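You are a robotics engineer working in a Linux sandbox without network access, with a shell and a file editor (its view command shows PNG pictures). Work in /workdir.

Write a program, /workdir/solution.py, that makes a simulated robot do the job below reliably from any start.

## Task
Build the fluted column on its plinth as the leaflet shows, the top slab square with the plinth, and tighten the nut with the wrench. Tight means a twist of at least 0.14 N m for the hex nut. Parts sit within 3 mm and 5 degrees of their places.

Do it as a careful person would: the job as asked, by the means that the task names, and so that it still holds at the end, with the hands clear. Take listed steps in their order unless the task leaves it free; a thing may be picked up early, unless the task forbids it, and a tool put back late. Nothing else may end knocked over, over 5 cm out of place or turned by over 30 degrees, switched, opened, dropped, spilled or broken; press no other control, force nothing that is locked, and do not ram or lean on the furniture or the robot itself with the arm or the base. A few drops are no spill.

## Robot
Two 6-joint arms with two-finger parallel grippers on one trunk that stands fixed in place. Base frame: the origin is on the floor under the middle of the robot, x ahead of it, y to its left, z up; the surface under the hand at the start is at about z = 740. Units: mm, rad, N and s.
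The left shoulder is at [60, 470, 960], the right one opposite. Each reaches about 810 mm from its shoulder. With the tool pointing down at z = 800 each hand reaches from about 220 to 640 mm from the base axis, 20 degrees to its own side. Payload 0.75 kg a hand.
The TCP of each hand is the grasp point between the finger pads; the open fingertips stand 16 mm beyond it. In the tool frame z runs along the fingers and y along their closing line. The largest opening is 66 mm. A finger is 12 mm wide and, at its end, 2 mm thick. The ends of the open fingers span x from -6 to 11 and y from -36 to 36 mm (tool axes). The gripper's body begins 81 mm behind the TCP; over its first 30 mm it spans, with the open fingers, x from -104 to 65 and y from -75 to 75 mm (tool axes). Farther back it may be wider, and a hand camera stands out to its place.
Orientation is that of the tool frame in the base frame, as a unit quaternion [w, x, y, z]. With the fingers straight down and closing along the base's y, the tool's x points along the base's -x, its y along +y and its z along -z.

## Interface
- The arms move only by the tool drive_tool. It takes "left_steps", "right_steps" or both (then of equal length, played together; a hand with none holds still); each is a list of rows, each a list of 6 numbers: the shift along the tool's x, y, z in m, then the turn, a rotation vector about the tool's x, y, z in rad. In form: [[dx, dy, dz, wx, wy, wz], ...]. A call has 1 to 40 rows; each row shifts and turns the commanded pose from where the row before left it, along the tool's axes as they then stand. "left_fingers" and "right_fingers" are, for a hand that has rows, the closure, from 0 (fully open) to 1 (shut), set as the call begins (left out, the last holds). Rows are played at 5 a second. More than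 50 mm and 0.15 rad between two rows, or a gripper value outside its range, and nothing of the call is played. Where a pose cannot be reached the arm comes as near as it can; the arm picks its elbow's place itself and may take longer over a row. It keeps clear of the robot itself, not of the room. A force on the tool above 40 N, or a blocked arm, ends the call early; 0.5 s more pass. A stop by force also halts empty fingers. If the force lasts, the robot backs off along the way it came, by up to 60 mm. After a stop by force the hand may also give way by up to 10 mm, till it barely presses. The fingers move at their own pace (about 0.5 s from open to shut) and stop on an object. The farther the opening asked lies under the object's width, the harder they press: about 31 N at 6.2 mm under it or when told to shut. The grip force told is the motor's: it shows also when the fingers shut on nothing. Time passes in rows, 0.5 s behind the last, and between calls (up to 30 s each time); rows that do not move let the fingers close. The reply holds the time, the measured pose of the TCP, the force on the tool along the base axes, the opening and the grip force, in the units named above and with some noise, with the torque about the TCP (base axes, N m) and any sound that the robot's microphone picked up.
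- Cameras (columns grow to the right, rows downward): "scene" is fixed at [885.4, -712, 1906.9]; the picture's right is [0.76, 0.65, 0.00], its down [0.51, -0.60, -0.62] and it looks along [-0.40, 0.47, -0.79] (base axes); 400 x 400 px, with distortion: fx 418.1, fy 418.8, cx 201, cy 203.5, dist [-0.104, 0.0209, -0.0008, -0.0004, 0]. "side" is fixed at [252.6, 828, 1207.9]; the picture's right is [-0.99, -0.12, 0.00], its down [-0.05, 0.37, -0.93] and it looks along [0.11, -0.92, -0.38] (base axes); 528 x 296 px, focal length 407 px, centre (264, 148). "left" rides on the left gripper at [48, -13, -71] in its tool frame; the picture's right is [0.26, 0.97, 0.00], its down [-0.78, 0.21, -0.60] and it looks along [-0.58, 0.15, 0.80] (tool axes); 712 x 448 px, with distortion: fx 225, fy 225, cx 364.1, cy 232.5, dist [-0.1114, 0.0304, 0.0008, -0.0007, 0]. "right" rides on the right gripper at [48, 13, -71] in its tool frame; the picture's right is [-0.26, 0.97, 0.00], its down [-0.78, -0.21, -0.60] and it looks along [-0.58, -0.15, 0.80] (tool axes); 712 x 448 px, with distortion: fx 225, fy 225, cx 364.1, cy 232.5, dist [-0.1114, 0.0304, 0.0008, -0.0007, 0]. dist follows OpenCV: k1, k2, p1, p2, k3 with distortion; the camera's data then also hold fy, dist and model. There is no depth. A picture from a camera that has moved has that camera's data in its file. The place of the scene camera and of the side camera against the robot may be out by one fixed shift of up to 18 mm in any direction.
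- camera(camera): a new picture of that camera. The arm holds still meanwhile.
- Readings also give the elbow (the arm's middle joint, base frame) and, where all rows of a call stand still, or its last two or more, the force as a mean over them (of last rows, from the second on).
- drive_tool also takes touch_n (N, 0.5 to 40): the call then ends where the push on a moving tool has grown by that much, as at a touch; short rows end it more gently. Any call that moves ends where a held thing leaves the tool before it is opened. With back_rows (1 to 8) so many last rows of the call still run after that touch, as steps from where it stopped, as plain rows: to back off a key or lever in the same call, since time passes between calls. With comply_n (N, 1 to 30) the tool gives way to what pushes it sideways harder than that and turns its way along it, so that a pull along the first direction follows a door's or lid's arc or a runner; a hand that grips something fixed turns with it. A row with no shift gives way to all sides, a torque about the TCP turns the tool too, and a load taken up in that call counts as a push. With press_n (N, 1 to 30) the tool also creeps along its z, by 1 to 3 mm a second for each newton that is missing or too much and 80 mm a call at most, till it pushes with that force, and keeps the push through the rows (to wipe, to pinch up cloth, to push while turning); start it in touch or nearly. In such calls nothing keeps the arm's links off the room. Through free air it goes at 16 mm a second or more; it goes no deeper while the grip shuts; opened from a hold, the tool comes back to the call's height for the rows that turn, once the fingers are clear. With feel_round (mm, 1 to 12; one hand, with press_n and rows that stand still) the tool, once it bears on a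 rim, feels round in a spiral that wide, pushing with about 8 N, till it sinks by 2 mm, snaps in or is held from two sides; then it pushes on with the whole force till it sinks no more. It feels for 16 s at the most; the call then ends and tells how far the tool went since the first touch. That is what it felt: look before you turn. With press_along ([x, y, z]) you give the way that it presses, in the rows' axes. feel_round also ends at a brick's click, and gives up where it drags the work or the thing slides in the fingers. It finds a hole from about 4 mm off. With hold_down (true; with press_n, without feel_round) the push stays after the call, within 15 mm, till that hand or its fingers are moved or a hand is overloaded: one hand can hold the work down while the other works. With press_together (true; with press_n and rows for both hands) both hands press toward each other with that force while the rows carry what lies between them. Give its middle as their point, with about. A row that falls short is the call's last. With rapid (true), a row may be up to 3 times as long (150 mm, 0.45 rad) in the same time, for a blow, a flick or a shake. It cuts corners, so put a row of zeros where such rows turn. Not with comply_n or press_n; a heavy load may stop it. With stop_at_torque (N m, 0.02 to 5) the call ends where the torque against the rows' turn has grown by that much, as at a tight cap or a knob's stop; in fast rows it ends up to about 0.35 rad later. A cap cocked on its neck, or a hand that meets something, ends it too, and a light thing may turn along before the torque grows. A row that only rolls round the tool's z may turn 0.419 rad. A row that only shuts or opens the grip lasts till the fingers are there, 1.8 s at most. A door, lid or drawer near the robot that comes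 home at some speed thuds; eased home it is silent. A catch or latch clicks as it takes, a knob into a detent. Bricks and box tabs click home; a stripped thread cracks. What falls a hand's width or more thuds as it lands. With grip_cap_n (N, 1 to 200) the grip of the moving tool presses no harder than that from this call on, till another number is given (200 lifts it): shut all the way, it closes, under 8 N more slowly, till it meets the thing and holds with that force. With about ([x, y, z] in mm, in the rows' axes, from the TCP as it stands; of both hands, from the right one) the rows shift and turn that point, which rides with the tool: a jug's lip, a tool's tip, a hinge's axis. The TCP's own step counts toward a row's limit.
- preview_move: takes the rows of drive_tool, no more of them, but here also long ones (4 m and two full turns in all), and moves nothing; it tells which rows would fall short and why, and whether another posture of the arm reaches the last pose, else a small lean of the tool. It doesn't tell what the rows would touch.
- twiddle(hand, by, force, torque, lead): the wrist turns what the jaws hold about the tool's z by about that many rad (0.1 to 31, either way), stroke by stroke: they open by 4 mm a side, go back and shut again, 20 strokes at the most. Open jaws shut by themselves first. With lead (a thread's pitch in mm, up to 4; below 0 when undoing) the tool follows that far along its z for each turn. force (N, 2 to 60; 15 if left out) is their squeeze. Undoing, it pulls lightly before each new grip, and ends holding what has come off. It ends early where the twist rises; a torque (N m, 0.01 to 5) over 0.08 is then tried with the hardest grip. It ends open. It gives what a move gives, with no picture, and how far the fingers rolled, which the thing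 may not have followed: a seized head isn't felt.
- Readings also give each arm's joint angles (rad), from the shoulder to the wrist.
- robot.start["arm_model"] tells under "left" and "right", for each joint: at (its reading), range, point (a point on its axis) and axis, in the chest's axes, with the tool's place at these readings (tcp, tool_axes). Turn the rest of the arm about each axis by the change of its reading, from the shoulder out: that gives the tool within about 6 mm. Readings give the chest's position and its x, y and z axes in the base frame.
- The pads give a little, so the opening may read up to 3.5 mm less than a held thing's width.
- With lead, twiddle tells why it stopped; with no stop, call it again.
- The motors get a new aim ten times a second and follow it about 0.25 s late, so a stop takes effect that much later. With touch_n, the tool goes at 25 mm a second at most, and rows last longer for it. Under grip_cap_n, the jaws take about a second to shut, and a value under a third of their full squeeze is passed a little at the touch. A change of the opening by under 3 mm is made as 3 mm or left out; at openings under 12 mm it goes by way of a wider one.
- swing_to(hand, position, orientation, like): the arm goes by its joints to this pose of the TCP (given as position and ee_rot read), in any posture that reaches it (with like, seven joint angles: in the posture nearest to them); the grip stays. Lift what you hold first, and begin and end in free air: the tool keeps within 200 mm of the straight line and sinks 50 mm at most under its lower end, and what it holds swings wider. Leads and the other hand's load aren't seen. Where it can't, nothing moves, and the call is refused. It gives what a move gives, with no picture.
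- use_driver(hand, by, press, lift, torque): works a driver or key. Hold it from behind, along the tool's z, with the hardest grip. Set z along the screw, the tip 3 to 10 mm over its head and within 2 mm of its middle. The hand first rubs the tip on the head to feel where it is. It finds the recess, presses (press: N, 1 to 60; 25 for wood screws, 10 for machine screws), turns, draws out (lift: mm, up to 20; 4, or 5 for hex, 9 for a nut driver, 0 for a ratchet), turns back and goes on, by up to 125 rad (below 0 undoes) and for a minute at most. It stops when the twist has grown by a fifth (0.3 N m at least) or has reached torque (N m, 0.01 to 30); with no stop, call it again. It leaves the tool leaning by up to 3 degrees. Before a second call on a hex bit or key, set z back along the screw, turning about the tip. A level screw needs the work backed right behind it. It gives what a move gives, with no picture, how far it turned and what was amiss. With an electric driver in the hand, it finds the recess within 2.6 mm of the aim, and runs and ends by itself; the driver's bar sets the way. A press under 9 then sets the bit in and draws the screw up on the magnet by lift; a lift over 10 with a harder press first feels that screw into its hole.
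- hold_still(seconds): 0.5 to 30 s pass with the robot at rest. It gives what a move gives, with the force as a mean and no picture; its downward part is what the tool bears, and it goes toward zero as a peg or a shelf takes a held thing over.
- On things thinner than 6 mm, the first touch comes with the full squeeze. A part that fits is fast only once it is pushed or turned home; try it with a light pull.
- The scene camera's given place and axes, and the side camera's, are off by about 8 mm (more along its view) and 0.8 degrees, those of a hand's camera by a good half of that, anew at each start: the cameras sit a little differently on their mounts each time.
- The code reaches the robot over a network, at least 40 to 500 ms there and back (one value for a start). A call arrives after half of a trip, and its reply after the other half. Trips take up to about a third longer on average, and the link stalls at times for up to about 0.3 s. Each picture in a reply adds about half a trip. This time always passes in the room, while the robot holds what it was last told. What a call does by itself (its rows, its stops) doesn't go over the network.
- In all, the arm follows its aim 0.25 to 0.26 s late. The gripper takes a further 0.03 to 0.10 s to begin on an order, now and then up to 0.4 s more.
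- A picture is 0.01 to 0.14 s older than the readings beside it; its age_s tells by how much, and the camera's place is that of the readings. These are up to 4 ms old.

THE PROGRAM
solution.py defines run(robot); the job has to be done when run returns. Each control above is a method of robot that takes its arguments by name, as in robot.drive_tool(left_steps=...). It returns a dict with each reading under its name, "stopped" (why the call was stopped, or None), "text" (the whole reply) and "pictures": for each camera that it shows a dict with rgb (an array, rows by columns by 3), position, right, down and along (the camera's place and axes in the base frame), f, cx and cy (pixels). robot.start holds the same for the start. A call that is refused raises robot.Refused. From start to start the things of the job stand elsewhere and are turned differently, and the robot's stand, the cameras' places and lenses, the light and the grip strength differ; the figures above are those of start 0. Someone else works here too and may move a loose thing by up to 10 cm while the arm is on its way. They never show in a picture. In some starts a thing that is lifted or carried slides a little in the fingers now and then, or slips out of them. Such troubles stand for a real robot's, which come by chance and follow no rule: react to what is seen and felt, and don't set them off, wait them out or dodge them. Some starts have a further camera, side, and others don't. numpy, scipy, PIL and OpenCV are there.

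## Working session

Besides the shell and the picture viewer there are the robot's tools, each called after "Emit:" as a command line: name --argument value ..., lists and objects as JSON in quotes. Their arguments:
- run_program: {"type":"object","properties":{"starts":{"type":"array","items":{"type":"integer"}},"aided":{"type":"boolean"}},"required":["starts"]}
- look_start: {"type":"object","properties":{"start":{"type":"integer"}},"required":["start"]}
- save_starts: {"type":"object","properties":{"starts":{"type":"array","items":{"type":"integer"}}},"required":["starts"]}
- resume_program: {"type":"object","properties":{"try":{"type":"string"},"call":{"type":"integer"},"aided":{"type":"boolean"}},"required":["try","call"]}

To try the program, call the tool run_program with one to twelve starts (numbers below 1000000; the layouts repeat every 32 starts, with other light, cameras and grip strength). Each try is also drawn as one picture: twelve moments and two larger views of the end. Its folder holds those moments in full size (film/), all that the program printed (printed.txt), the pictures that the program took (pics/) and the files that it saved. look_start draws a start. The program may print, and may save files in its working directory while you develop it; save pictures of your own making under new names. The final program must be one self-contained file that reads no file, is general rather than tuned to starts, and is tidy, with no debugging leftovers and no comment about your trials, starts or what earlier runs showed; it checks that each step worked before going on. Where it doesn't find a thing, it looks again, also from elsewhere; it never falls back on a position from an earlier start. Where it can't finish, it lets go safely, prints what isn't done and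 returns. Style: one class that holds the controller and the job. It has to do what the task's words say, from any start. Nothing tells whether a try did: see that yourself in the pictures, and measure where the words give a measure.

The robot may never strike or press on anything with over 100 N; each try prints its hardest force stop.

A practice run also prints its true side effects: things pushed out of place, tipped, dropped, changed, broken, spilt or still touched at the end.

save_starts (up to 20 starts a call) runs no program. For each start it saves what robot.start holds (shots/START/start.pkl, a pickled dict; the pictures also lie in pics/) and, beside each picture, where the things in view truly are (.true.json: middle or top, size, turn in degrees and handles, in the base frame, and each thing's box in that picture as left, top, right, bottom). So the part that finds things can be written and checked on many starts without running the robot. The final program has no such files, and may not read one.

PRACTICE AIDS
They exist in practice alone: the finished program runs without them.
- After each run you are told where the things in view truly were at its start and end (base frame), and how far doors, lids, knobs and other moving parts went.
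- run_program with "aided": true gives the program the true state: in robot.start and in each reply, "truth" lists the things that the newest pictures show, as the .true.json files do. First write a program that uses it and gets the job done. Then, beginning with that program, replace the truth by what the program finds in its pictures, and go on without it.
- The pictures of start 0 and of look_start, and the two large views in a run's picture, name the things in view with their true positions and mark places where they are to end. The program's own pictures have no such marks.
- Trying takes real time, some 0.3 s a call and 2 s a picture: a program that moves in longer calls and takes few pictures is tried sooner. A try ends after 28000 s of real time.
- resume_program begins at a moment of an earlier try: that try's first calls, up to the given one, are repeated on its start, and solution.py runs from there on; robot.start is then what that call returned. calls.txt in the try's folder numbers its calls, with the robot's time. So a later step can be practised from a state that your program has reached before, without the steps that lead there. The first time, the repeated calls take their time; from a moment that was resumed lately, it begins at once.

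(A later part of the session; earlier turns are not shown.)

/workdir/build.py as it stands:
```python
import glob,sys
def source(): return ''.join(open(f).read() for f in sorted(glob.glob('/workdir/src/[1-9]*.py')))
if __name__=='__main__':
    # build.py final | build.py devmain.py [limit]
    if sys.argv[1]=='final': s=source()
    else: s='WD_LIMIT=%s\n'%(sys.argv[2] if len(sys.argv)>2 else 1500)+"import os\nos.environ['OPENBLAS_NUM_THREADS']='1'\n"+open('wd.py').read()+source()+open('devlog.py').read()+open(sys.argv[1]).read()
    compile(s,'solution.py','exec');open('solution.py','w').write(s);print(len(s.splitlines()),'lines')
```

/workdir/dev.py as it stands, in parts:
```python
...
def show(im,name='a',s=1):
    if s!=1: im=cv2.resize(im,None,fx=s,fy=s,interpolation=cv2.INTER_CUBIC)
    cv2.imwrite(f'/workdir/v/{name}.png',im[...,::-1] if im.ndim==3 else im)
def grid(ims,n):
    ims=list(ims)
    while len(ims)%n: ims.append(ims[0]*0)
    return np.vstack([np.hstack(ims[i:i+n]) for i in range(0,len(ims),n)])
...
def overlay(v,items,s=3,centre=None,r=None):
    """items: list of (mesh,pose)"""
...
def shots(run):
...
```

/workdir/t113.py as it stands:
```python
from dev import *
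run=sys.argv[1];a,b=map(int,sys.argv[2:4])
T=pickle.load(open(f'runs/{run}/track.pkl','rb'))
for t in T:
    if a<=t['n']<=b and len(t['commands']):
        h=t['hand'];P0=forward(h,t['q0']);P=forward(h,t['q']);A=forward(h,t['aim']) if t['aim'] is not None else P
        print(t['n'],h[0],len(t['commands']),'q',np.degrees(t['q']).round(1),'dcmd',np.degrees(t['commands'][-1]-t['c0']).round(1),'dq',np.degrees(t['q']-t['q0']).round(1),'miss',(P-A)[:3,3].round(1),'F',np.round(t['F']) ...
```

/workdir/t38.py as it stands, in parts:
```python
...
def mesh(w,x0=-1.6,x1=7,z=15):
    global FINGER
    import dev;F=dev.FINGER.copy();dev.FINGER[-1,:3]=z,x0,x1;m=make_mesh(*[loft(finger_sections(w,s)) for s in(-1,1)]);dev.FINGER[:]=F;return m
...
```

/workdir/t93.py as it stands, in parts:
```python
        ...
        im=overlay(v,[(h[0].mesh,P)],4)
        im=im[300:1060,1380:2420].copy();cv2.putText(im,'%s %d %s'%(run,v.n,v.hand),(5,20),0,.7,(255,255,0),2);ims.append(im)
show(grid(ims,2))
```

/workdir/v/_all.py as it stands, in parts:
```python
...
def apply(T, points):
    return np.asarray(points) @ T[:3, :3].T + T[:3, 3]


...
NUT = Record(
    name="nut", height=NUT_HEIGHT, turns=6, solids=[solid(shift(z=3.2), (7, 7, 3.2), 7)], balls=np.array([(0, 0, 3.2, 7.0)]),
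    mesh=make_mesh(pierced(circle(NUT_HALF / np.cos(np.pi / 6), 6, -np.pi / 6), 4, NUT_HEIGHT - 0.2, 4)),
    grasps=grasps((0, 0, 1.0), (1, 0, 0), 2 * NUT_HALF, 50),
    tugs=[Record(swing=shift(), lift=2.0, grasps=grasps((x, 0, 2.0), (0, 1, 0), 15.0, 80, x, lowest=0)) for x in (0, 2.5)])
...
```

```bash
cd /workdir && cat > t117.py <<'E'
"""crops round a loose nut: run:n,n ..."""
from dev import *
ims=[]
for a in sys.argv[1:]:
    run,ns=a.split(':');S=shots(run)
    for n in map(int,ns.split(',')):
        v=min(S,key=lambda v:abs(v.n-n));P=[p for k,p,h,ih in v.items if k is NUT][0];c=apply(P,NUT.mesh.middle)
        a=overlay(v,[],4,centre=c,r=40);b=overlay(v,[(NUT.mesh,P)],4,centre=c,r=40)
        cv2.putText(a,'%s %d %s'%(run[-3:],v.n,v.hand),(5,20),0,.7,(255,255,0),2);ims.append(np.vstack([a,b]))
show(grid(ims,6))
E
python3 t117.py 017_start161:555,558,561,565,567 017_start182:778,781,784,790,792 017_start179:580,583; python3 t113.py 017_start161 564 573 | sed -E 's/ +/ /g';python3 t113.py 017_start182 789 796 | sed -E 's/ +/ /g'
```

```text
564 l 28 q [ 50.4 52.5 63.8 -9.4 97.4 -107.9] dcmd [ -5.6 37.5 -62.9 33. 71.9 -172. ] dq [ -5.5 36.2 -62.4 33.1 71.4 -171.6] miss [ 0.4 -2.2 -0.5] F [-8. 9. 2.]
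566 l 5 q [ 54. 56.2 64.8 -16.8 98.4 -98.7] dcmd [ 4.1 3.7 1.5 -7.7 1. 9.7] dq [ 3.6 3.7 0.9 -7.3 1. 9.2] miss [-0. -0.3 -0.9] F [-1. 2. 2.]
568 l 7 q [ 58.2 58.7 66.4 -25.8 99.3 -87.8] dcmd [ 3.9 3.2 1.7 -8.8 0.8 10.8] dq [ 4.2 2.5 1.7 -9.1 1. 10.9] miss [ 0.2 -2.8 4.3] F [ 0. -3. 5.]
569 l 1 q [ 58.2 58.8 66.5 -26. 99.5 -87.7] dcmd [-0.3 0.2 0. 0. 0. 0. ] dq [ 0. 0.1 0. -0.1 0.2 0.1] miss [-0.3 -2. 4.1] F [-2. -2. 10.]
570 l 1 q [ 58.2 59.1 66.1 -26. 99.9 -87.8] dcmd [ 0.1 0.1 -0.9 0. 0. -0.6] dq [ 0. 0.3 -0.4 -0.1 0.4 -0. ] miss [ 0.1 -2.1 3.8] F [-5. 8. 9.]
571 l 1 q [ 58.2 59.2 65.9 -26.1 100. -88.1] dcmd [ 0. 0.2 0. 0. 0. -0. ] dq [-0. 0.1 -0.2 -0. 0.2 -0.3] miss [ 0.5 -2.4 3.6] F [-7. 7. 11.]
572 l 1 q [ 58.2 59.3 65.7 -26.1 100.1 -88.1] dcmd [-0. 0.1 0. 0. 0. 0. ] dq [-0. 0.1 -0.2 -0. 0.1 -0. ] miss [ 0.4 -2.4 3.6] F [-7. 8. 13.]
789 l 28 q [ 62.5 45. 68.9 -13.6 58.7 -114.7] dcmd [ 45.7 76.1 -44.3 -12.4 -23.5 -116.9] dq [ 46. 75.1 -43. -12.4 -23.5 -115.8] miss [-1.5 -0.1 3.7] F [-3. 8. 2.]
791 l 5 q [ 64.6 46.8 73.3 -23.6 51.7 -106.5] dcmd [ 2.3 1.6 5.3 -9.9 -7. 8.6] dq [ 2.2 1.8 4.4 -10. -7. 8.2] miss [-1. 1.8 -0.7] F [ 1. -2. 2.]
793 l 6 q [ 64. 45.3 80.8 -28.4 39. -97.9] dcmd [ -0.9 -3.8 7.7 -5.4 -13. 9.4] dq [ -0.7 -1.5 7.5 -4.8 -12.7 8.6] miss [-1.3 0. 3.6] F [ 4. -9. -4.]
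794 l 1 q [ 63.9 45.3 81.5 -29.5 38.1 -96.9] dcmd [ 0. 2.7 0. -0.5 -0.4 0.2] dq [-0. -0. 0.7 -1.1 -0.9 1. ] miss [-0. 1. 1.9] F [-0. -2. 1.]
795 l 1 q [ 63.9 45.5 81.3 -29.2 38.2 -97.3] dcmd [ 0. -0.1 -0.3 0. 0. 0. ] dq [-0.1 0.2 -0.2 0.3 0.1 -0.4] miss [-0.2 0.9 0.8] F [-3. 7. 2.]
```

View /workdir/v/a.png

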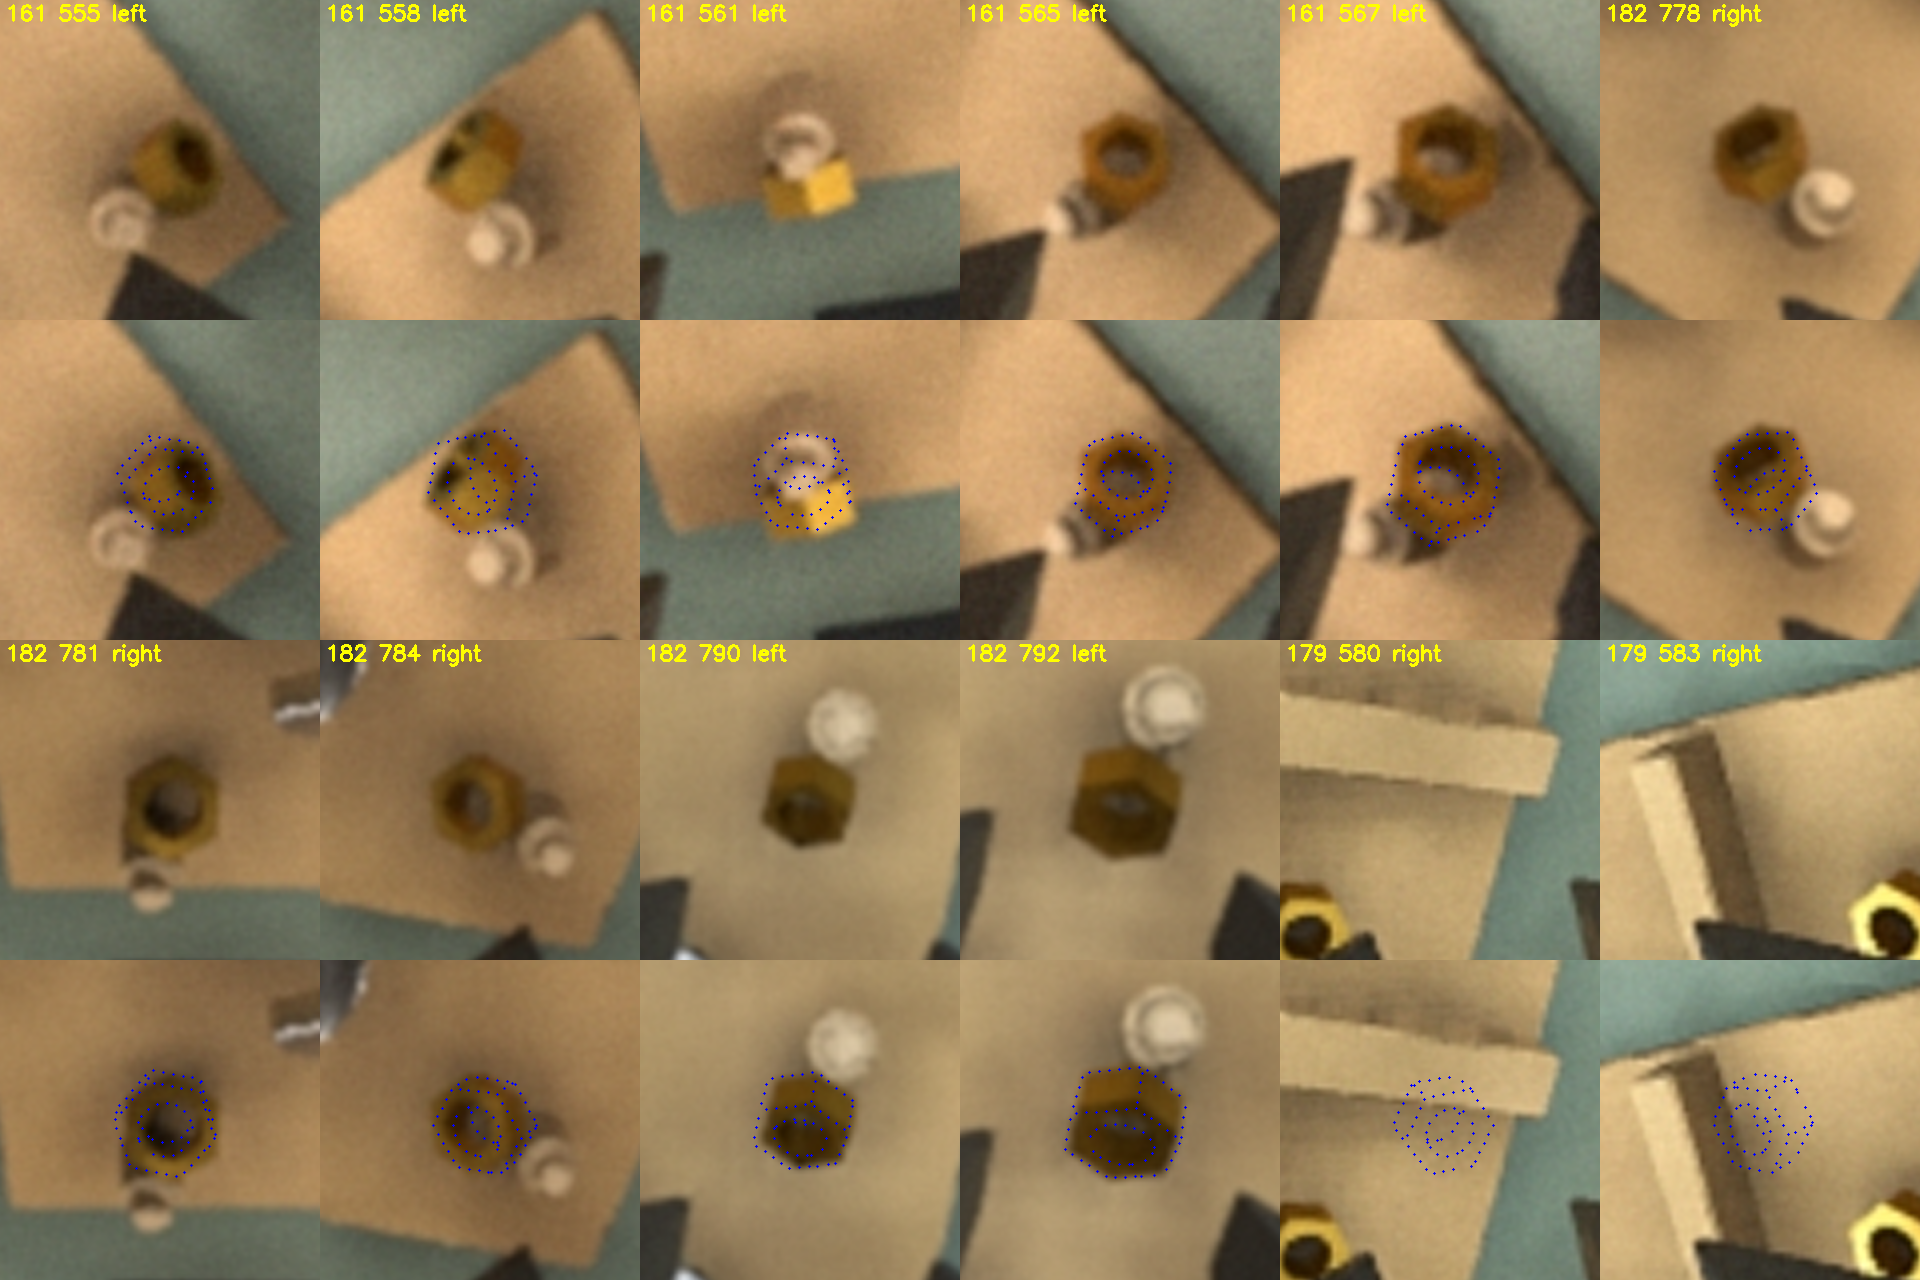

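```bash
cd /workdir; wc -l src/*.py; cat src/30_parts.py src/50_ctrl.py
```

```text
   304 src/10_geom.py
    39 src/15_hand.py
   207 src/20_plan.py
   211 src/25_mesh.py
   169 src/30_parts.py
   143 src/40_find.py
   417 src/50_ctrl.py
   151 src/55_stock.py
   353 src/60_carry.py
   308 src/70_job.py
    85 src/80_run.py
  2387 total


# ---------------------------------------------------------------- the parts

@functools.lru_cache(maxsize=None)
def hand_mesh(width):
    return make_mesh(*[loft(finger_sections(width, side)) for side in (-1, 1)], block(-24, 24, -75, 75, -110, -75),
                     block(-35, 35, -35, 35, -220, -110))


def placed(part, pose):
    return apply(pose, part[0]), part[1]


def bulge(reach, radius):
    return [(reach - radius * (1 - np.cos(a)), radius * (1 + np.sin(a))) for a in np.linspace(-np.pi / 2, np.pi / 2, 9)]


STAVE_LENGTH, COLLAR, STAVE_HALF = 162.0, 125.3, 6.3
SHAFT_OUTLINE = np.array([(0, 11.4), (0, -11.4), (9.7, -15.6), (11.3, -10.6), (12.3, -5.3), (12.6, 0), (12.3, 5.3),
                          (11.3, 10.6), (9.7, 15.6)]) - [STAVE_HALF, 0]
TENON_OUTLINE = np.array([(0, 11.4), (0, -11.4), (7, -14.4), (8.45, -9.8), (9.35, -4.9), (9.65, 0), (9.35, 4.9),
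                          (8.45, 9.8), (7, 14.4)]) - [STAVE_HALF, 0]
# Level axes of a stave that lies on its front or its back, and how far below its middle the fingertips go then.
LYING = [(rot_y(np.pi / 2), 4.0), (rot_y(-np.pi / 2), 5.4)]
PLINTH_TOP, STEP_TOP, BOSS_TOP, ROD_TOP, SLOT_RADIUS = 24.0, 28.0, 47.0, 210.0, 35.3
TENON_TOP, COLLAR_TOP = STEP_TOP + STAVE_LENGTH, STEP_TOP + COLLAR
NUT_HEIGHT, NUT_HALF, PITCH, HEAD_HEIGHT = 6.5, 6.5, 1.25, 5.8
HANDLE = rot_z(deg(166.2)) @ shift(y=2.9)
ROUND = 16
BOARD_TOP, RAIL_TOP, PEG_TOP, RAILS, PEG = 5.0, 17.0, 18.5, (-20, 60), shift(25, -75)


def spanner_mesh():
    """The origin is where the nut sits in the open jaw, whose mouth faces along x."""
    outer = [(8.8, 7.5), (7.2, 10.5), (2.9, 13.1), (-3.3, 13.9), (-9.5, 12.2), (-15, 5.8), (-16.5, -3), (-12.5, -10.8),
             (-6.3, -14.8), (0.4, -14.7), (5.8, -11.9), (9.4, -7.6)]
    inner = [(9, 6.6), (6, 6.6), (2, 6.6), (-2, 6.6), (-4.8, 6.6), (-7.9, 2.8), (-7.9, -2.8), (-5.2, -6.6), (-3, -6.6),
             (1, -6.6), (6, -6.6), (9.4, -6.6)]
    head = loft([[(*i, 0), (*i, HEAD_HEIGHT), (*o, HEAD_HEIGHT), (*o, 0)] for i, o in zip(inner, outer)])
    handle = loft([[(x, -w, 2.2), (x, w, 2.2), (x, w, 4.6), (x, -w, 4.6)] for x, w in ((15, 9), (33, 6.9), (142, 5.6))])
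    eye = turned([(6.7, 1), (10.2, 1), (10.2, 7.4), (6.7, 7.4)], count=20)
    return make_mesh(head, placed(handle, HANDLE), placed(eye, HANDLE @ shift(151.8)))


def plinth_mesh():
    corner = 1 / np.cos(np.pi / 8)
    boss = turned([(28.4 * corner, STEP_TOP), (28.4 * corner, 42), (26.2 * corner, BOSS_TOP - 0.3)], False, 8, np.pi / 8)
    rod = turned([(3.7, BOSS_TOP), (3.7, 192.9), (4, 193), (4, ROD_TOP - 1), (3, ROD_TOP)], False, 16)
    strips = [placed(block(60.5, 74.7, -52, 52, 1, 15.2), rot_z(k * np.pi / 2)) for k in range(4)]
    return make_mesh(block(-60.2, 60.2, -60.2, 60.2, 1, PLINTH_TOP), turned([(41.2, PLINTH_TOP), (41.2, STEP_TOP)], False),
                     boss, rod, *strips)


def grasps(point, closing, width, steepest, cost=0.0, beyond=0.0, lowest=None, on=shift()):
    """Holds with the fingertips at this point, the tool leaning about the closing line.

    Their lower corner goes no deeper than the level lowest, which is the point's unless given.  All is in the axes of on."""
    holds = []
    for lean, flip in itertools.product(deg(np.arange(-steepest, steepest + 1, 10)), (-1, 1)):
        steep, rise = min(abs(lean), 1.4), max(TIP_HALF * abs(np.sin(lean)) - (0 if lowest is None else point[2] - lowest), 0)
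        tip = frame(point, -UP, np.multiply(closing, flip)) @ shift(z=-rise) @ rot_y(lean) @ shift(z=beyond * abs(np.sin(lean)))
        holds.append(Record(tool=on @ tip @ shift(*-TIP), width=width, lean=lean, cost=cost + 0.6 * steep ** 2 + 0.8 * np.clip(lean - 0.3, 0, 1.1)))
    return holds


def tug(width, lowest_tip, steepest, on, skew=0.0):
    """Holds for dragging a lying part.  Fingers that come askew open wider, and swing the part into line as they close."""
    opening = (width + 2 * TIP_HALF * abs(np.sin(skew))) / np.cos(skew)
    return Record(swing=on @ rot_z(skew) @ inv(on), lift=2.0,
                  grasps=grasps((0, 0, lowest_tip), (0, 1, 0), opening, steepest, 3 * abs(skew), on=on @ rot_z(skew)))


def press(top):
    """Holds for dragging a lying part by pressing the fingertips on it, just under this pose."""
    return Record(swing=shift(), lift=-4.0,
                  grasps=[hold for yaw in deg(np.arange(0, 180, 30)) for hold in grasps((0, 0, 1.5), (0, 1, 0), 6.0, 50, 4.0, on=top @ rot_z(yaw))])


def ring_kind(name, mesh, inner, outer, height, level, lowest, rounding=None, turns=ROUND):
    rim = circle((inner + outer) / 2, 20)
    balls = np.c_[at_height(rim, height / 2), np.full(20, np.hypot(outer - inner, height) / 2)]
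    body = solid(shift(z=height / 2), (outer, outer, height / 2), outer if rounding is None else rounding, outer - inner)
    holds = [hold for rise, cost in ((0, 0), (3.5, 4))
             for hold in grasps(((inner + outer) / 2, 0, level + rise), (1, 0, 0), outer - inner, 50, cost, lowest=lowest + rise)]
    return Record(name=name, mesh=mesh, solids=[body], balls=balls, height=height, turns=turns, inner=inner, outer=outer, grasps=holds)


def stave_grasps():
    """By the tenon's faces; by its edges, also askew; and by the shaft's edges from the front or the back."""
    holds = grasps((-1.5, 0, 152), (1, 0, 0), 9.6, 70) + grasps((0.7, 0, 152), (0, 1, 0), 28.8, 130, cost=2.5, beyond=3.5)
    for skew in deg([-20, 20]):
        askew = grasps((0, 0, 0), (0, 1, 0), 27.0, 80, cost=4.5, beyond=8.0, on=shift(0.7, 0, 152) @ rot_z(skew))
        holds += [hold for hold in askew if abs(hold.lean) > 0.8]
    for (lying, depth), (along, cost) in itertools.product(LYING, ((81, 2.0), (22, 3.5))):
        holds += grasps((0, 0, -depth), (0, 1, 0), 31.2, 40, cost, on=shift(z=along) @ lying)
    return holds


# turns: in how many ways a part can lie turned about its z and look the same.
BASE_RING = ring_kind("base ring", make_mesh(turned([(42.3, 0), *bulge(57.8, 7.7), (49.2, 15.5), (49.2, 19.6), (42.3, 19.6)])),
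                      42.3, 57.8, 20.0, 4.0, 2.0)
NECK_RING = ring_kind("neck ring", make_mesh(turned([(39.4, 0), *bulge(49.4, 4.7), (39.4, 9.4)])), 39.4, 49.4, 10.0, 2.5, 1.8)
FLARED_RING = ring_kind("flared ring", make_mesh(turned([(39.3, 0), (45.5, 0), (55, 13.5), (55, 15.8), (39.3, 15.8)])),
                        39.3, 55.0, 16.0, 9.0, 7.0)
SLAB = ring_kind("top slab", make_mesh(pierced(circle(57.2 * np.sqrt(2), 4, -np.pi / 4), 39.3, 14, 12)),
                 39.3, 57.2, 14.0, 6.0, 5.0, rounding=0.0, turns=4)
SLAB.balls = np.vstack([SLAB.balls, np.c_[circle(66, 4, np.pi / 4), [7] * 4, [16] * 4]])
SLAB_TOP = COLLAR_TOP + NECK_RING.height + FLARED_RING.height + SLAB.height
STAVE = Record(
    name="stave", height=STAVE_LENGTH, turns=1,
    mesh=make_mesh(loft([at_height(SHAFT_OUTLINE, 0), at_height(SHAFT_OUTLINE, COLLAR),
                         at_height(TENON_OUTLINE, COLLAR + 0.2), at_height(TENON_OUTLINE, STAVE_LENGTH)])),
    solids=[solid(shift(z=COLLAR / 2), (STAVE_HALF, 14.8, COLLAR / 2), 3), solid(shift(-1.5, 0, 143.6), (4.8, 12.8, 18.4), 1)],
    balls=np.array([(0, y, z, 9) for y in (-7, 7) for z in np.linspace(8, 154, 8)], float),
    grasps=stave_grasps(),
    tugs=[tug(31.2, -depth, 60, shift(z=along) @ lying, skew) for lying, depth in LYING for along in (15, 62, 110) for skew in deg([0, -40, 40])]
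    + [press(shift(z=along) @ lying @ shift(z=STAVE_HALF)) for lying, depth in LYING for along in (30, 78, 115)])
STRAP_TOP = SLAB_TOP + 5
STRAP = Record(
    name="strap", height=5.0, turns=2, mesh=make_mesh(pierced([(52, -14), (52, 14), (-52, 14), (-52, -14)], 4.3, 4.8, 4)),
    solids=[solid(shift(z=2.5), (52, 14, 2.5))],
    balls=np.array([(x, y, 2.5, 7.5) for x in np.linspace(-45, 45, 6) for y in (-7, 7)]),
    grasps=[hold for x in (0, -14, 14) for hold in grasps((x, 0, 0.6), (0, 1, 0), 28.0, 50, abs(x) / 7)],
    tugs=[tug(28.0, 0.6, 50, shift(x)) for x in (36, 47)]
    + [tug(28.0, 0.6, 50, shift(x), skew) for x in (0, 15, 30) for skew in deg([-50, -35, 35, 50])]
    + [press(shift(x, 0, 4.8)) for x in (0, 30)])
NUT = Record(
    name="nut", height=NUT_HEIGHT, turns=6, solids=[solid(shift(z=3.2), (7, 7, 3.2), 7)], balls=np.array([(0, 0, 3.2, 7.0)]),
    mesh=make_mesh(pierced(circle(NUT_HALF / np.cos(np.pi / 6), 6, -np.pi / 6), 4, NUT_HEIGHT - 0.2, 4)),
    grasps=grasps((0, 0, 1.0), (1, 0, 0), 2 * NUT_HALF, 50),
    tugs=[Record(swing=shift(), lift=2.0, grasps=grasps((x, 0, 2.0), (0, 1, 0), 15.0, 80, x, lowest=0)) for x in (0, 2.5)])
SPANNER = Record(
    name="spanner", height=HEAD_HEIGHT, turns=1, mesh=spanner_mesh(),
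    solids=[solid(shift(-3.5, 0, 3), (13.5, 14.5, 3), 13), solid(HANDLE @ shift(88, 0, 3.5), (74, 7, 3))],
    balls=np.c_[apply(HANDLE, [(x, 0, 3.5) for x in np.linspace(0, 152, 9)]), [15, 10, 8, 8, 8, 8, 8, 8, 11]],
    grasps=[hold for x, cost in ((75, 0.5), (92, 0)) for hold in grasps(apply(HANDLE, (x, 0, 0.3)), HANDLE[:3, 1], 12.5, 50, cost)])
PLINTH = Record(
    name="plinth", turns=4, height=PLINTH_TOP, mesh=plinth_mesh(),
    solids=[solid(shift(z=7.5), (75, 52, 7.5)), solid(shift(z=7.5), (52, 75, 7.5)), solid(shift(z=12), (60, 60, PLINTH_TOP - 12)),
            solid(shift(z=BOSS_TOP / 2), (27.8, 27.8, BOSS_TOP / 2), 22), solid(shift(z=ROD_TOP / 2), (4, 4, ROD_TOP / 2), 4)])
ROD_TIP = make_mesh(turned([(4, SLAB_TOP - 8), (4, ROD_TOP - 1), (3, ROD_TOP)], False, 16))
BOARD = Record(
    name="tool board", turns=1, height=BOARD_TOP,
    mesh=make_mesh(block(-45, 45, -100, 100, 1, BOARD_TOP), *[block(-42.5, 42.5, y - 5, y + 5, BOARD_TOP, RAIL_TOP) for y in RAILS],
                   placed(turned([(4.7, BOARD_TOP), (4.7, PEG_TOP), (2.2, PEG_TOP), (2.2, 23)], False, 12), PEG)),
    solids=[solid(shift(), (45, 100, BOARD_TOP)), solid(PEG, (4.7, 4.7, PEG_TOP), 4.7), solid(PEG, (2.2, 2.2, 23), 2.2),
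            *[solid(shift(y=y), (42.5, 5, RAIL_TOP)) for y in RAILS]])
RACK = Record(name="rack", turns=2, height=30.0, mesh=make_mesh(block(-125, 125, -60, 60, 1, 30)), solids=[solid(shift(), (126, 61, 30))])
LEAFLET = Record(
    name="leaflet", turns=2, height=0.0,
    mesh=make_mesh(loft([at_height([(-x, -210), (x, -210), (x, 210), (-x, 210)], z) for x, z in ((96, 1), (1, 265))])),
    solids=[solid(shift(side * (53 - half), 0, 132) @ rot_y(-side * 0.345) @ shift(z=length - 143), (half, 214, length))
            for side in (-1, 1) for half, length in ((7, 143), (30, 95))])
SHAFT, CAPITAL = solid(shift(z=TENON_TOP / 2), (43, 43, TENON_TOP / 2), 43), solid(shift(z=SLAB_TOP - 12), (58, 58, 18))
LEAFLET_ORDER = [PLINTH, BASE_RING, STAVE, NECK_RING, FLARED_RING, SLAB, STRAP, NUT]
TOP_RINGS = LEAFLET_ORDER[3:6]
# Tightening drags the top of the column round a little, so slab and strap are laid this far ahead.
DRAG = deg(2.5)
# A part's place on the plinth, and how far off it may seem when it is seated: along x, y and z (mm), tilt and turn (degrees).
SEATS = {BASE_RING.name: (shift(z=PLINTH_TOP), [2.2, 2.2, 1.3, 1.05, 12]),
         STAVE.name: (shift(SLOT_RADIUS, 0, STEP_TOP), [3, 5.5, 8, 2.5, 8]),
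         NECK_RING.name: (shift(z=COLLAR_TOP), [3, 3, 3, 3.5, 12]),
         FLARED_RING.name: (shift(z=COLLAR_TOP + NECK_RING.height), [3, 3, 3, 3.5, 12]),
         SLAB.name: (shift(z=SLAB_TOP - SLAB.height) @ rot_z(DRAG), [3, 3, 3, 3, 4.5]),
         STRAP.name: (shift(z=SLAB_TOP) @ rot_z(np.pi / 2 + DRAG), [3.5, 3.5, 4, 4, 3]),
         NUT.name: (shift(z=ROD_TOP - 4.7), [2.5, 2.5, 3, 12, 31])}
TABLE_TOP, ROBOT_STAND = solid(shift(450, 0, -50), (900, 1100, 50)), solid(shift(-50, 0, 801), (228, 620, 31))
UNSEEN = Record(solids=[solid(shift(450, 0, 850), (900, 1100, 110)), solid(shift(800, 0, 850), (230, 1100, 165))])


# ---------------------------------------------------------------- the controller and the job

class Trouble(Exception):
    """A step that did not work out."""


class Part:
    """A thing of the job: where it is, or how it sits in a hand; fitted is its place in the column, once it is there."""

    def __init__(self, kind, pose):
        self.kind, self.pose, self.in_hand, self.fitted = kind, pose, None, None


STILL, ROW_UNITS = [0.0] * 6, np.array([1000, 1000, 1000, 1, 1, 1])
LIFT, TAKE_PLAY, PUT_PLAY = 25.0, 6.5, 2.5
SEEN = 0.35
MOST_STEPS, MOST_SETBACKS, MOST_SECONDS = 45, 6, 3000
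SPOTS = np.array([(x, y) for x in range(230, 760, 45) for y in range(-600, 601, 45)], float)
AWKWARD, LIGHT_GRIP, NUT_CLEAR = 6.0, 5.0, 28.0
ROLL_STIFFNESS, ROLL_FRICTION = 10.4, 0.03
# The nut counts as tight once the spanner has turned it this far from finger-tight and this twist (N m) is felt.
TIGHT_TURN, TIGHT = deg(84), 0.16
# The jaw's turn against the nut's axes as it slides on, its play there, its height over the strap, and its place between strokes.
FLATS, PLAY, JAW_RISE, BESIDE = deg(31.5), deg(2.5), 0.7, shift(-22, 0, 6)
# Stages of slipping a ring over the tenons: the arc of their rim that it covers (degrees from the fingers), and which way
# and how far (mm) it is pushed meanwhile.  Rolling passes one side at a time; the slab has no room to tilt enough for that.
ROLLING = [(112, 248, 180, 6), (112, 238, 95, 3), (45, 235, 75, 3.5), (58, 235, -70, 3), (62, 318, -75, 3.5), (65, 305, 0, 3),
           (40, 320, 0, 3.5)]
STRAIGHT = [(110, 250, 180, 3), (90, 270, 180, 1.5), (48, 312, 0, 0.6)]
SMALLEST_STEP = deg([0.10, 0.06, 0.14, 0.3, 0.25, 0.3])
MOST_LAG = deg([0.3, 0.7, 0.7, 0.6, 0.6, 0.6])
LANDING_SPREAD = deg([0.06, 0.04, 0.08, 0.18, 0.15, 0.15])
# Poses of the left hand, mirrored for the right: x, y, z, the way it leans, how far, and its roll (degrees).
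PARK = (300, 400, 1100, -15, 15, 0)
SURVEY = [(260, 570, 1050, -75, 35, 75), (460, 520, 1110, 120, 0, 135), (370, 440, 1070, 90, 15, -180),
          (520, 80, 1080, -90, 50, 0), (260, 160, 1080, -15, 55, 180), (250, 70, 1060, -15, 5, 15),
          (620, 220, 1070, -45, 30, 180), (580, 480, 1080, -60, 30, -135), (550, 480, 1080, -75, 65, 180),
          (390, 350, 1110, -30, 40, 180)]


def posture(hand, x, y, z, way, lean, roll):
    s = SIDE[hand]
    return inverse(hand, shift(x, y * s, z) @ rot_z(deg(way) * s) @ rot_y(-deg(lean)) @ rot_z(deg(roll) * s) @ DOWN)


def alike(kind, pose):
    return [pose @ rot_z(2 * np.pi * k / kind.turns) for k in range(kind.turns)]


def twins(kind, pose):
    """The poses that look much like this one from above."""
    middle = shift(*kind.mesh.middle)
    flips = [np.eye(4)] + [rot_z(np.pi)] * (kind.turns == 1)
    if kind is STAVE and abs(pose[2, 2]) < 0.7:
        flips += [rot_x(np.pi), rot_y(np.pi)]
    return [pose @ middle @ flip @ inv(middle) for flip in flips]


def propped(kind, pose):
    """The twins of a level pose; for a stave also poses with one end up, in which its outline may lie elsewhere along it."""
< truncated lines 245-334 >
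...           count = int(max(length / 46, angle / 0.14, np.abs(q - last).max() / 0.3)) + 1
            poses += [forward(hand, step) for step in np.linspace(last, q, count + 1)[1:]]
        rows, self.aim[hand] = rows_along(self.aim[hand], poses)
        rows += [STILL] * rest
        for first in range(0, len(rows), 40):
            try:
                self.reply = self.robot.drive_tool(**{hand + "_steps": rows[first:first + 40]}, **options)
                hitch = self.reply["stopped"] or next((key for key in self.reply if "out of reach" in key), None)
            except self.robot.Refused as refusal:
                hitch = str(refusal)
            if hitch:
                self.command[hand], self.adrift[hand] = self.read_joints(hand), True
                raise Trouble(f"the {hand} arm was stopped: {hitch}")
        if len(commands):
            self.command[hand] = commands[-1]

    def commands_for(self, hand, path):
        """Commands under which the joints, with their friction, pass through these true angles."""
        commands, last, command = [], self.joints(hand), self.command[hand]
        rising, moved = self.rising[hand].copy(), np.zeros(6, bool)
        for q in path:
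            going = np.abs(q - last) > np.where(moved & (rising == (q > last)), 1e-9, SMALLEST_STEP / 2)
            rising, moved, last = np.where(going, q > last, rising), moved | going, np.where(going, q, last)
            command = np.where(going, q - self.errors[hand][:6] - self.rest_error(hand, q, rising), command)
            commands.append(np.clip(command, JOINT_LOW + 0.01, JOINT_HIGH - 0.01))
        return commands, rising, moved

    def track(self, hand, path, rest=0, learn=True, **options):
        """Moves through true joint angles, one a row, and learns how far the joints lag."""
        if self.adrift[hand]:
            self.anchor(hand)
        commands, rising, moved = self.commands_for(hand, path)
        self.rising[hand] = rising
        self.play(hand, commands, rest, **options)
        if learn:
            miss = np.clip(self.joints(hand) - path[-1], -deg(0.8), deg(0.8))
            self.lag[hand][rising.astype(int), np.arange(6)] += 0.35 * miss * moved
            self.lag[hand] = np.clip(self.lag[hand], -MOST_LAG, MOST_LAG)

    def timed(self, hand, waypoints, room):
        """Joint angles a row apart along the waypoints: slow at each corner and where room is scarce."""
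        path = []
        for a, b in zip(waypoints, waypoints[1:]):
            shares = np.linspace(0, 1, int(np.abs(b - a) @ JOINT_LEVERS / 8) + 3)
            Q = a + (b - a) * shares[:, None]
            points = body_points(hand, Q, room.balls)[0]
            stride = np.linalg.norm(np.diff(points, axis=0), axis=2).max(1)
            along = np.cumsum(stride) - stride / 2
            R = batch_frames(hand, Q)[2]
            angle = np.linalg.norm(np.diff(R, axis=0), axis=(1, 2)) / np.sqrt(2)
            speed = np.minimum(np.clip(room.clearance(Q)[1:] * 1.1, 12, 44), 5 + 3.2 * np.sqrt(np.minimum(along, stride.sum() - along)))
            clock = np.r_[0, np.cumsum(np.maximum(stride / speed, angle / 0.13) + 1e-6)]
            path += [a + (b - a) * share for share in np.interp(np.linspace(0, clock[-1], int(clock[-1]) + 2)[1:], clock, shares)]
        return path

    def standing(self, without=(), sunk=0.0):
        """The solids of everything that stands or lies about, the table and its fixtures sunk by so much."""
        return (moved([TABLE_TOP], shift(z=self.table - sunk)) + [ROBOT_STAND]
                + [s for part in self.fixtures for s in moved(part.kind.solids, shift(z=-sunk) @ part.pose)]
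                + [s for part in self.resting(without) for s in moved(part.kind.solids, part.pose)])

    def resting(self, without=()):
        return [part for part in self.parts if part not in without and part.in_hand is None]

    def room(self, hand):
        other, balls = OTHER[hand], hand_balls(hand, self.width(hand))
        solids = self.standing() + arm_solids(other, self.joints(other), self.width(other))
        load, other_load = self.held[hand], self.held[other]
        if load:
            balls = np.vstack([balls, np.c_[apply(load.in_hand, load.kind.balls[:, :3]), load.kind.balls[:, 3]]])
        if other_load:
            solids += moved(other_load.kind.solids, self.tool(other) @ other_load.in_hand)
        return Room(hand, balls, solids)

    def allowed(self, hand, path):
        """Whether the robot itself would follow these true joint angles."""
        picks = path[::-(-len(path) // 38)] + path[-1:]
        rows = rows_along(self.aim[hand], [forward(hand, q) for q in self.commands_for(hand, picks)[0]])[0]
        return "every row is in reach" in self.robot.preview_move(**{hand + "_steps": rows})

    def travel(self, hand, goal, rest=2):
        """Goes to these true joint angles by a way that is clear of everything known; a hand that watches it gives way first."""
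        watcher, self.watcher = self.watcher, None
        if watcher == OTHER[hand]:
            self.park(watcher)
        if np.isnan(goal).any():
            raise Trouble(f"the {hand} arm cannot reach that far")
        for margin in 28, 36, 18, 10:
            if self.adrift[hand]:
                self.anchor(hand)
            room = self.room(hand)
            waypoints = room.path(self.joints(hand), goal, self.rng, margin)
            path = self.timed(hand, waypoints, room) if waypoints else None
            if path and self.allowed(hand, path):
                self.trail[hand] = []
                return self.track(hand, path, rest)
        raise Trouble(f"the {hand} arm found no way")

    def park(self, hand):
        if np.abs(self.joints(hand) - posture(hand, *PARK)).max() > 0.1:
            self.travel(hand, posture(hand, *PARK), rest=0)

    def slide(self, hand, *poses, speed=8.0, rest=0, **options):
        """Moves the tool straight from pose to pose, speed mm a row, and notes the way back."""
        way = [self.tool(hand)]
        self.trail[hand] = self.trail[hand] + way + list(poses[:-1])
        for T in poses:
            length, angle = gap(way[-1], T)
            count = int(max(length / speed, angle / (0.012 * speed))) + 1
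            shares = np.linspace(0, 1, count + 1)[1:]
            if count > 2:
                shares = np.r_[shares[:-1], 1 - 0.35 / count, 1]
            way += [between(way[-1], T, share) for share in shares]
        path = inverse(hand, np.array(way))
        if np.isnan(path).any() or np.abs(np.diff(path, axis=0)).max() > 1.5:
            raise Trouble(f"the {hand} arm cannot reach that far")
        self.track(hand, list(path[1:]), rest, **options)

    def withdraw(self, hand, *poses, speed=7.0, rest=0):
        """Leaves a narrow place through these poses, or else by the way that the tool came."""
        way_out = list(poses) or self.trail[hand][::-1]
        try:
            if way_out:
                self.slide(hand, *way_out, speed=speed, rest=rest)
        finally:
            self.trail[hand] = way_out[-1:]
        self.trail[hand] = []

    def swivel(self, hand, axis, tool, start, stop, sink=0.0, step=deg(6.5), rest=1, **options):
        """Turns the tool, given in the axes of a pose, about that pose's z from one angle to another."""
        count = int(abs(stop - start) / step) + 1
        shares = np.r_[np.linspace(0, 1, count + 1)[1:-1], 1 - 0.35 / count, 1]
        path = inverse(hand, np.array([axis @ shift(z=-sink * s) @ rot_z(start + (stop - start) * s) @ tool for s in shares]))
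        if np.isnan(path).any():
            raise Trouble(f"the {hand} arm cannot turn that far")
        self.track(hand, list(path), rest, learn=False, **options)

    def settle(self, hand, T, focus, allowed, tries=10, learn=True):
        """Nudges single joints until a frame on the tool is where tool pose T has it; returns what is still amiss.

        allowed: how far (mm, degrees) it may be off along and about its own axes."""
        weight = 1 / np.r_[allowed[:3], deg(allowed[3:])]
        for attempt in range(tries + 1):
            q = self.joints(hand)
            now = forward(hand, q) @ focus
            miss = pose_twist(inv(now) @ T @ focus)
            if np.linalg.norm(miss * weight) < 1.3 + 0.09 * attempt or attempt == tries:
                return miss
            J = jacobian(hand, q)
            J[:3] += np.cross(J[3:].T, now[:3, 3] - forward(hand, q)[:3, 3]).T
            J, miss = np.vstack([now[:3, :3].T @ J[:3], now[:3, :3].T @ J[3:]]) * weight[:, None], miss * weight
            choices = []
            for chosen in map(np.array, itertools.product([False, True], repeat=6)):
                if chosen.any():
                    part = J[:, chosen]
                    step = np.zeros(6)
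                    step[chosen] = np.linalg.solve(part.T @ part + 1000 * np.eye(chosen.sum()), part.T @ miss)
                    step = np.where(chosen, np.sign(step) * np.maximum(np.abs(step), SMALLEST_STEP), 0)
                    choices.append((((miss - J @ step) ** 2).sum() + ((J * LANDING_SPREAD * chosen) ** 2).sum(), step))
            self.track(hand, [q + min(choices, key=lambda choice: choice[0])[1]], 1, learn)

    def fingers(self, hand, width, rest=1, **options):
        """Opens or shuts the fingers to this width; 0 grips."""
        self.play(hand, [], rest, **{hand + "_fingers": float(np.clip(1 - width / OPEN, 0, 1))}, **options)

    def anchor(self, hand):
        """Swings to where the arm already is, which makes its command known exactly."""
        q = self.read_joints(hand)
        q = q - self.rest_error(hand, q, self.rising[hand]) / 2 - self.rest_error(hand, q, ~self.rising[hand]) / 2
        T = forward(hand, q, NOMINAL[hand])
        x, y, z, w = Rotation.from_matrix(T[:3, :3]).as_quat()
        try:
            self.reply = self.robot.swing_to(hand=hand, position=T[:3, 3].tolist(), orientation=[w, x, y, z],
                                             like=np.insert(q, 2, 0.0).tolist())
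        except self.robot.Refused:
            q = self.read_joints(hand)
        self.command[hand], self.aim[hand], self.adrift[hand] = q, forward(hand, q), False

    # ------------------------------------------------------------ looking

    def picture(self, hand):
        shot = self.robot.camera(camera=hand)["pictures"][hand]
        return View(hand, shot, {h: self.read_joints(h) for h in SIDE}, {h: self.width(h) for h in SIDE}, self.errors)

    def tour(self, scatter=0.0):
        """Pictures of the whole table from above, by each hand in turn; with scatter, from places a little off the usual ones."""
        views = []
        for hand in SIDE:
            self.park(OTHER[hand])
            for stop in SURVEY:
                q = posture(hand, *stop + scatter * self.rng.uniform(-1, 1, 6) * [30, 30, 10, 12, 5, 12])
                with suppress(Trouble):
                    self.travel(hand, q if ease(q) > 0 else posture(hand, *stop))
                    views.append(self.picture(hand))
            self.park(hand)
        return views

    def calibrate(self):
        """Lifts the hands, tours the table and works out from the pictures where the arms and cameras truly are."""
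        for hand in SIDE:
            q, rise = self.joints(hand), np.clip(1090 - self.tool(hand)[2, 3], 10, 150) / 520
            self.track(hand, list(np.linspace(q, q + np.array([0, -1.4, 0.9, 0, 0.2, 0]) * rise, 8)[1:]), learn=False)
        views = self.tour(scatter=min(self.setbacks, 1))
        errors, agreeing = calibrate_arms(views)
        if agreeing < 300:
            raise Trouble("the pictures do not tell how the arms stand")
        self.errors, self.calibrated = errors, True
        for hand in SIDE:
            STAND[hand], self.adrift[hand] = NOMINAL[hand] @ twist_pose(errors[hand][12:]), True
        for view in views:
            view.adopt(self.errors)
        return views

    def vantage(self, hand, point, distance, elevation=(20, 60), keep_off=(), unlike=()):
        """Joint angles from which this hand's camera sees the point well; None if there are none.

        keep_off: solids to stay clear of besides those in the room; unlike: eyes whose directions add little."""
        count, s = 1500, SIDE[hand]
        axes = turns(2, self.rng.uniform(0, 2 * np.pi, count)) @ turns(1, deg(90 + self.rng.uniform(*elevation, count)))
        sight = axes[:, :, 2]
        eyes = point - sight * distance * self.rng.uniform(0.9, 1.6, (count, 1))
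        poses = np.tile(np.eye(4), (count, 1, 1))
        poses[:, :3, :3] = (axes @ turns(2, self.rng.uniform(-np.pi, np.pi, count)) @ turns(1, deg(17.0) * np.ones(count))
                            @ turns(0, self.rng.uniform(-0.3, 0.3, count) + 0.08 * s))
        poses[:, :3, 3] = eyes - poses[:, :3, :3] @ MOUNT[hand][:3, 3]
        Q = inverse(hand, poses)
        spare = ease(Q)
        cost = (np.where(spare > 0.08, 0.1 / (np.abs(spare) + 0.01), np.inf) + 1.5 * np.linalg.norm(eyes - point, axis=1) / distance
                + np.nan_to_num(np.abs(Q - self.joints(hand))) @ JOINT_LEVERS / 1500)
        for eye in unlike:
            cost += 3 * np.maximum(sight @ unit(point - eye), 0) ** 4
        best = np.argsort(cost)[:250]
        best = best[np.isfinite(cost[best])]
        if not len(best):
            return None
        room = self.room(hand)
        room.solids += list(keep_off)
        lines = point - sight[best, None] * np.linspace(24, distance * 0.8, 16)[:, None]
        cost = (cost[best] + np.where(room.clearance(Q[best], 31) > 30, 0, np.inf)
                + 3 * (clearances(lines, 0.0, room.solids, 5).min(1) < 3))
        return Q[best[cost.argmin()]] if np.isfinite(cost.min()) else None

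    def face(self, hand, point, distance, **wishes):
        """Takes this hand to a vantage; False if it finds none."""
        for attempt in range(3):
            q = self.vantage(hand, np.array(point, float), distance * 1.25 ** attempt, **wishes)
            if q is not None:
                with suppress(Trouble):
                    self.travel(hand, q)
                    return True
        return False

    def look_at(self, hand, point, distance, **wishes):
        return self.picture(hand) if self.face(hand, point, distance, **wishes) else None

    def look_round(self, point, distance, count, elevation):
        """So many pictures of a point from different sides, by the nearer hand as far as it can take them."""
        views = []
        for hand in sorted(SIDE, key=lambda hand: np.linalg.norm(SHOULDER[hand] - point)):
            for attempt in range(count - len(views)):
                self.park(OTHER[hand])
                views += filter(None, [self.look_at(hand, point, distance, elevation=elevation, unlike=[view.eye for view in views])])
        return views

    def blockers(self, without=()):
        return [(part.kind.mesh, part.pose) for part in self.resting(without) + self.fixtures if part.kind is not UNSEEN]
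```

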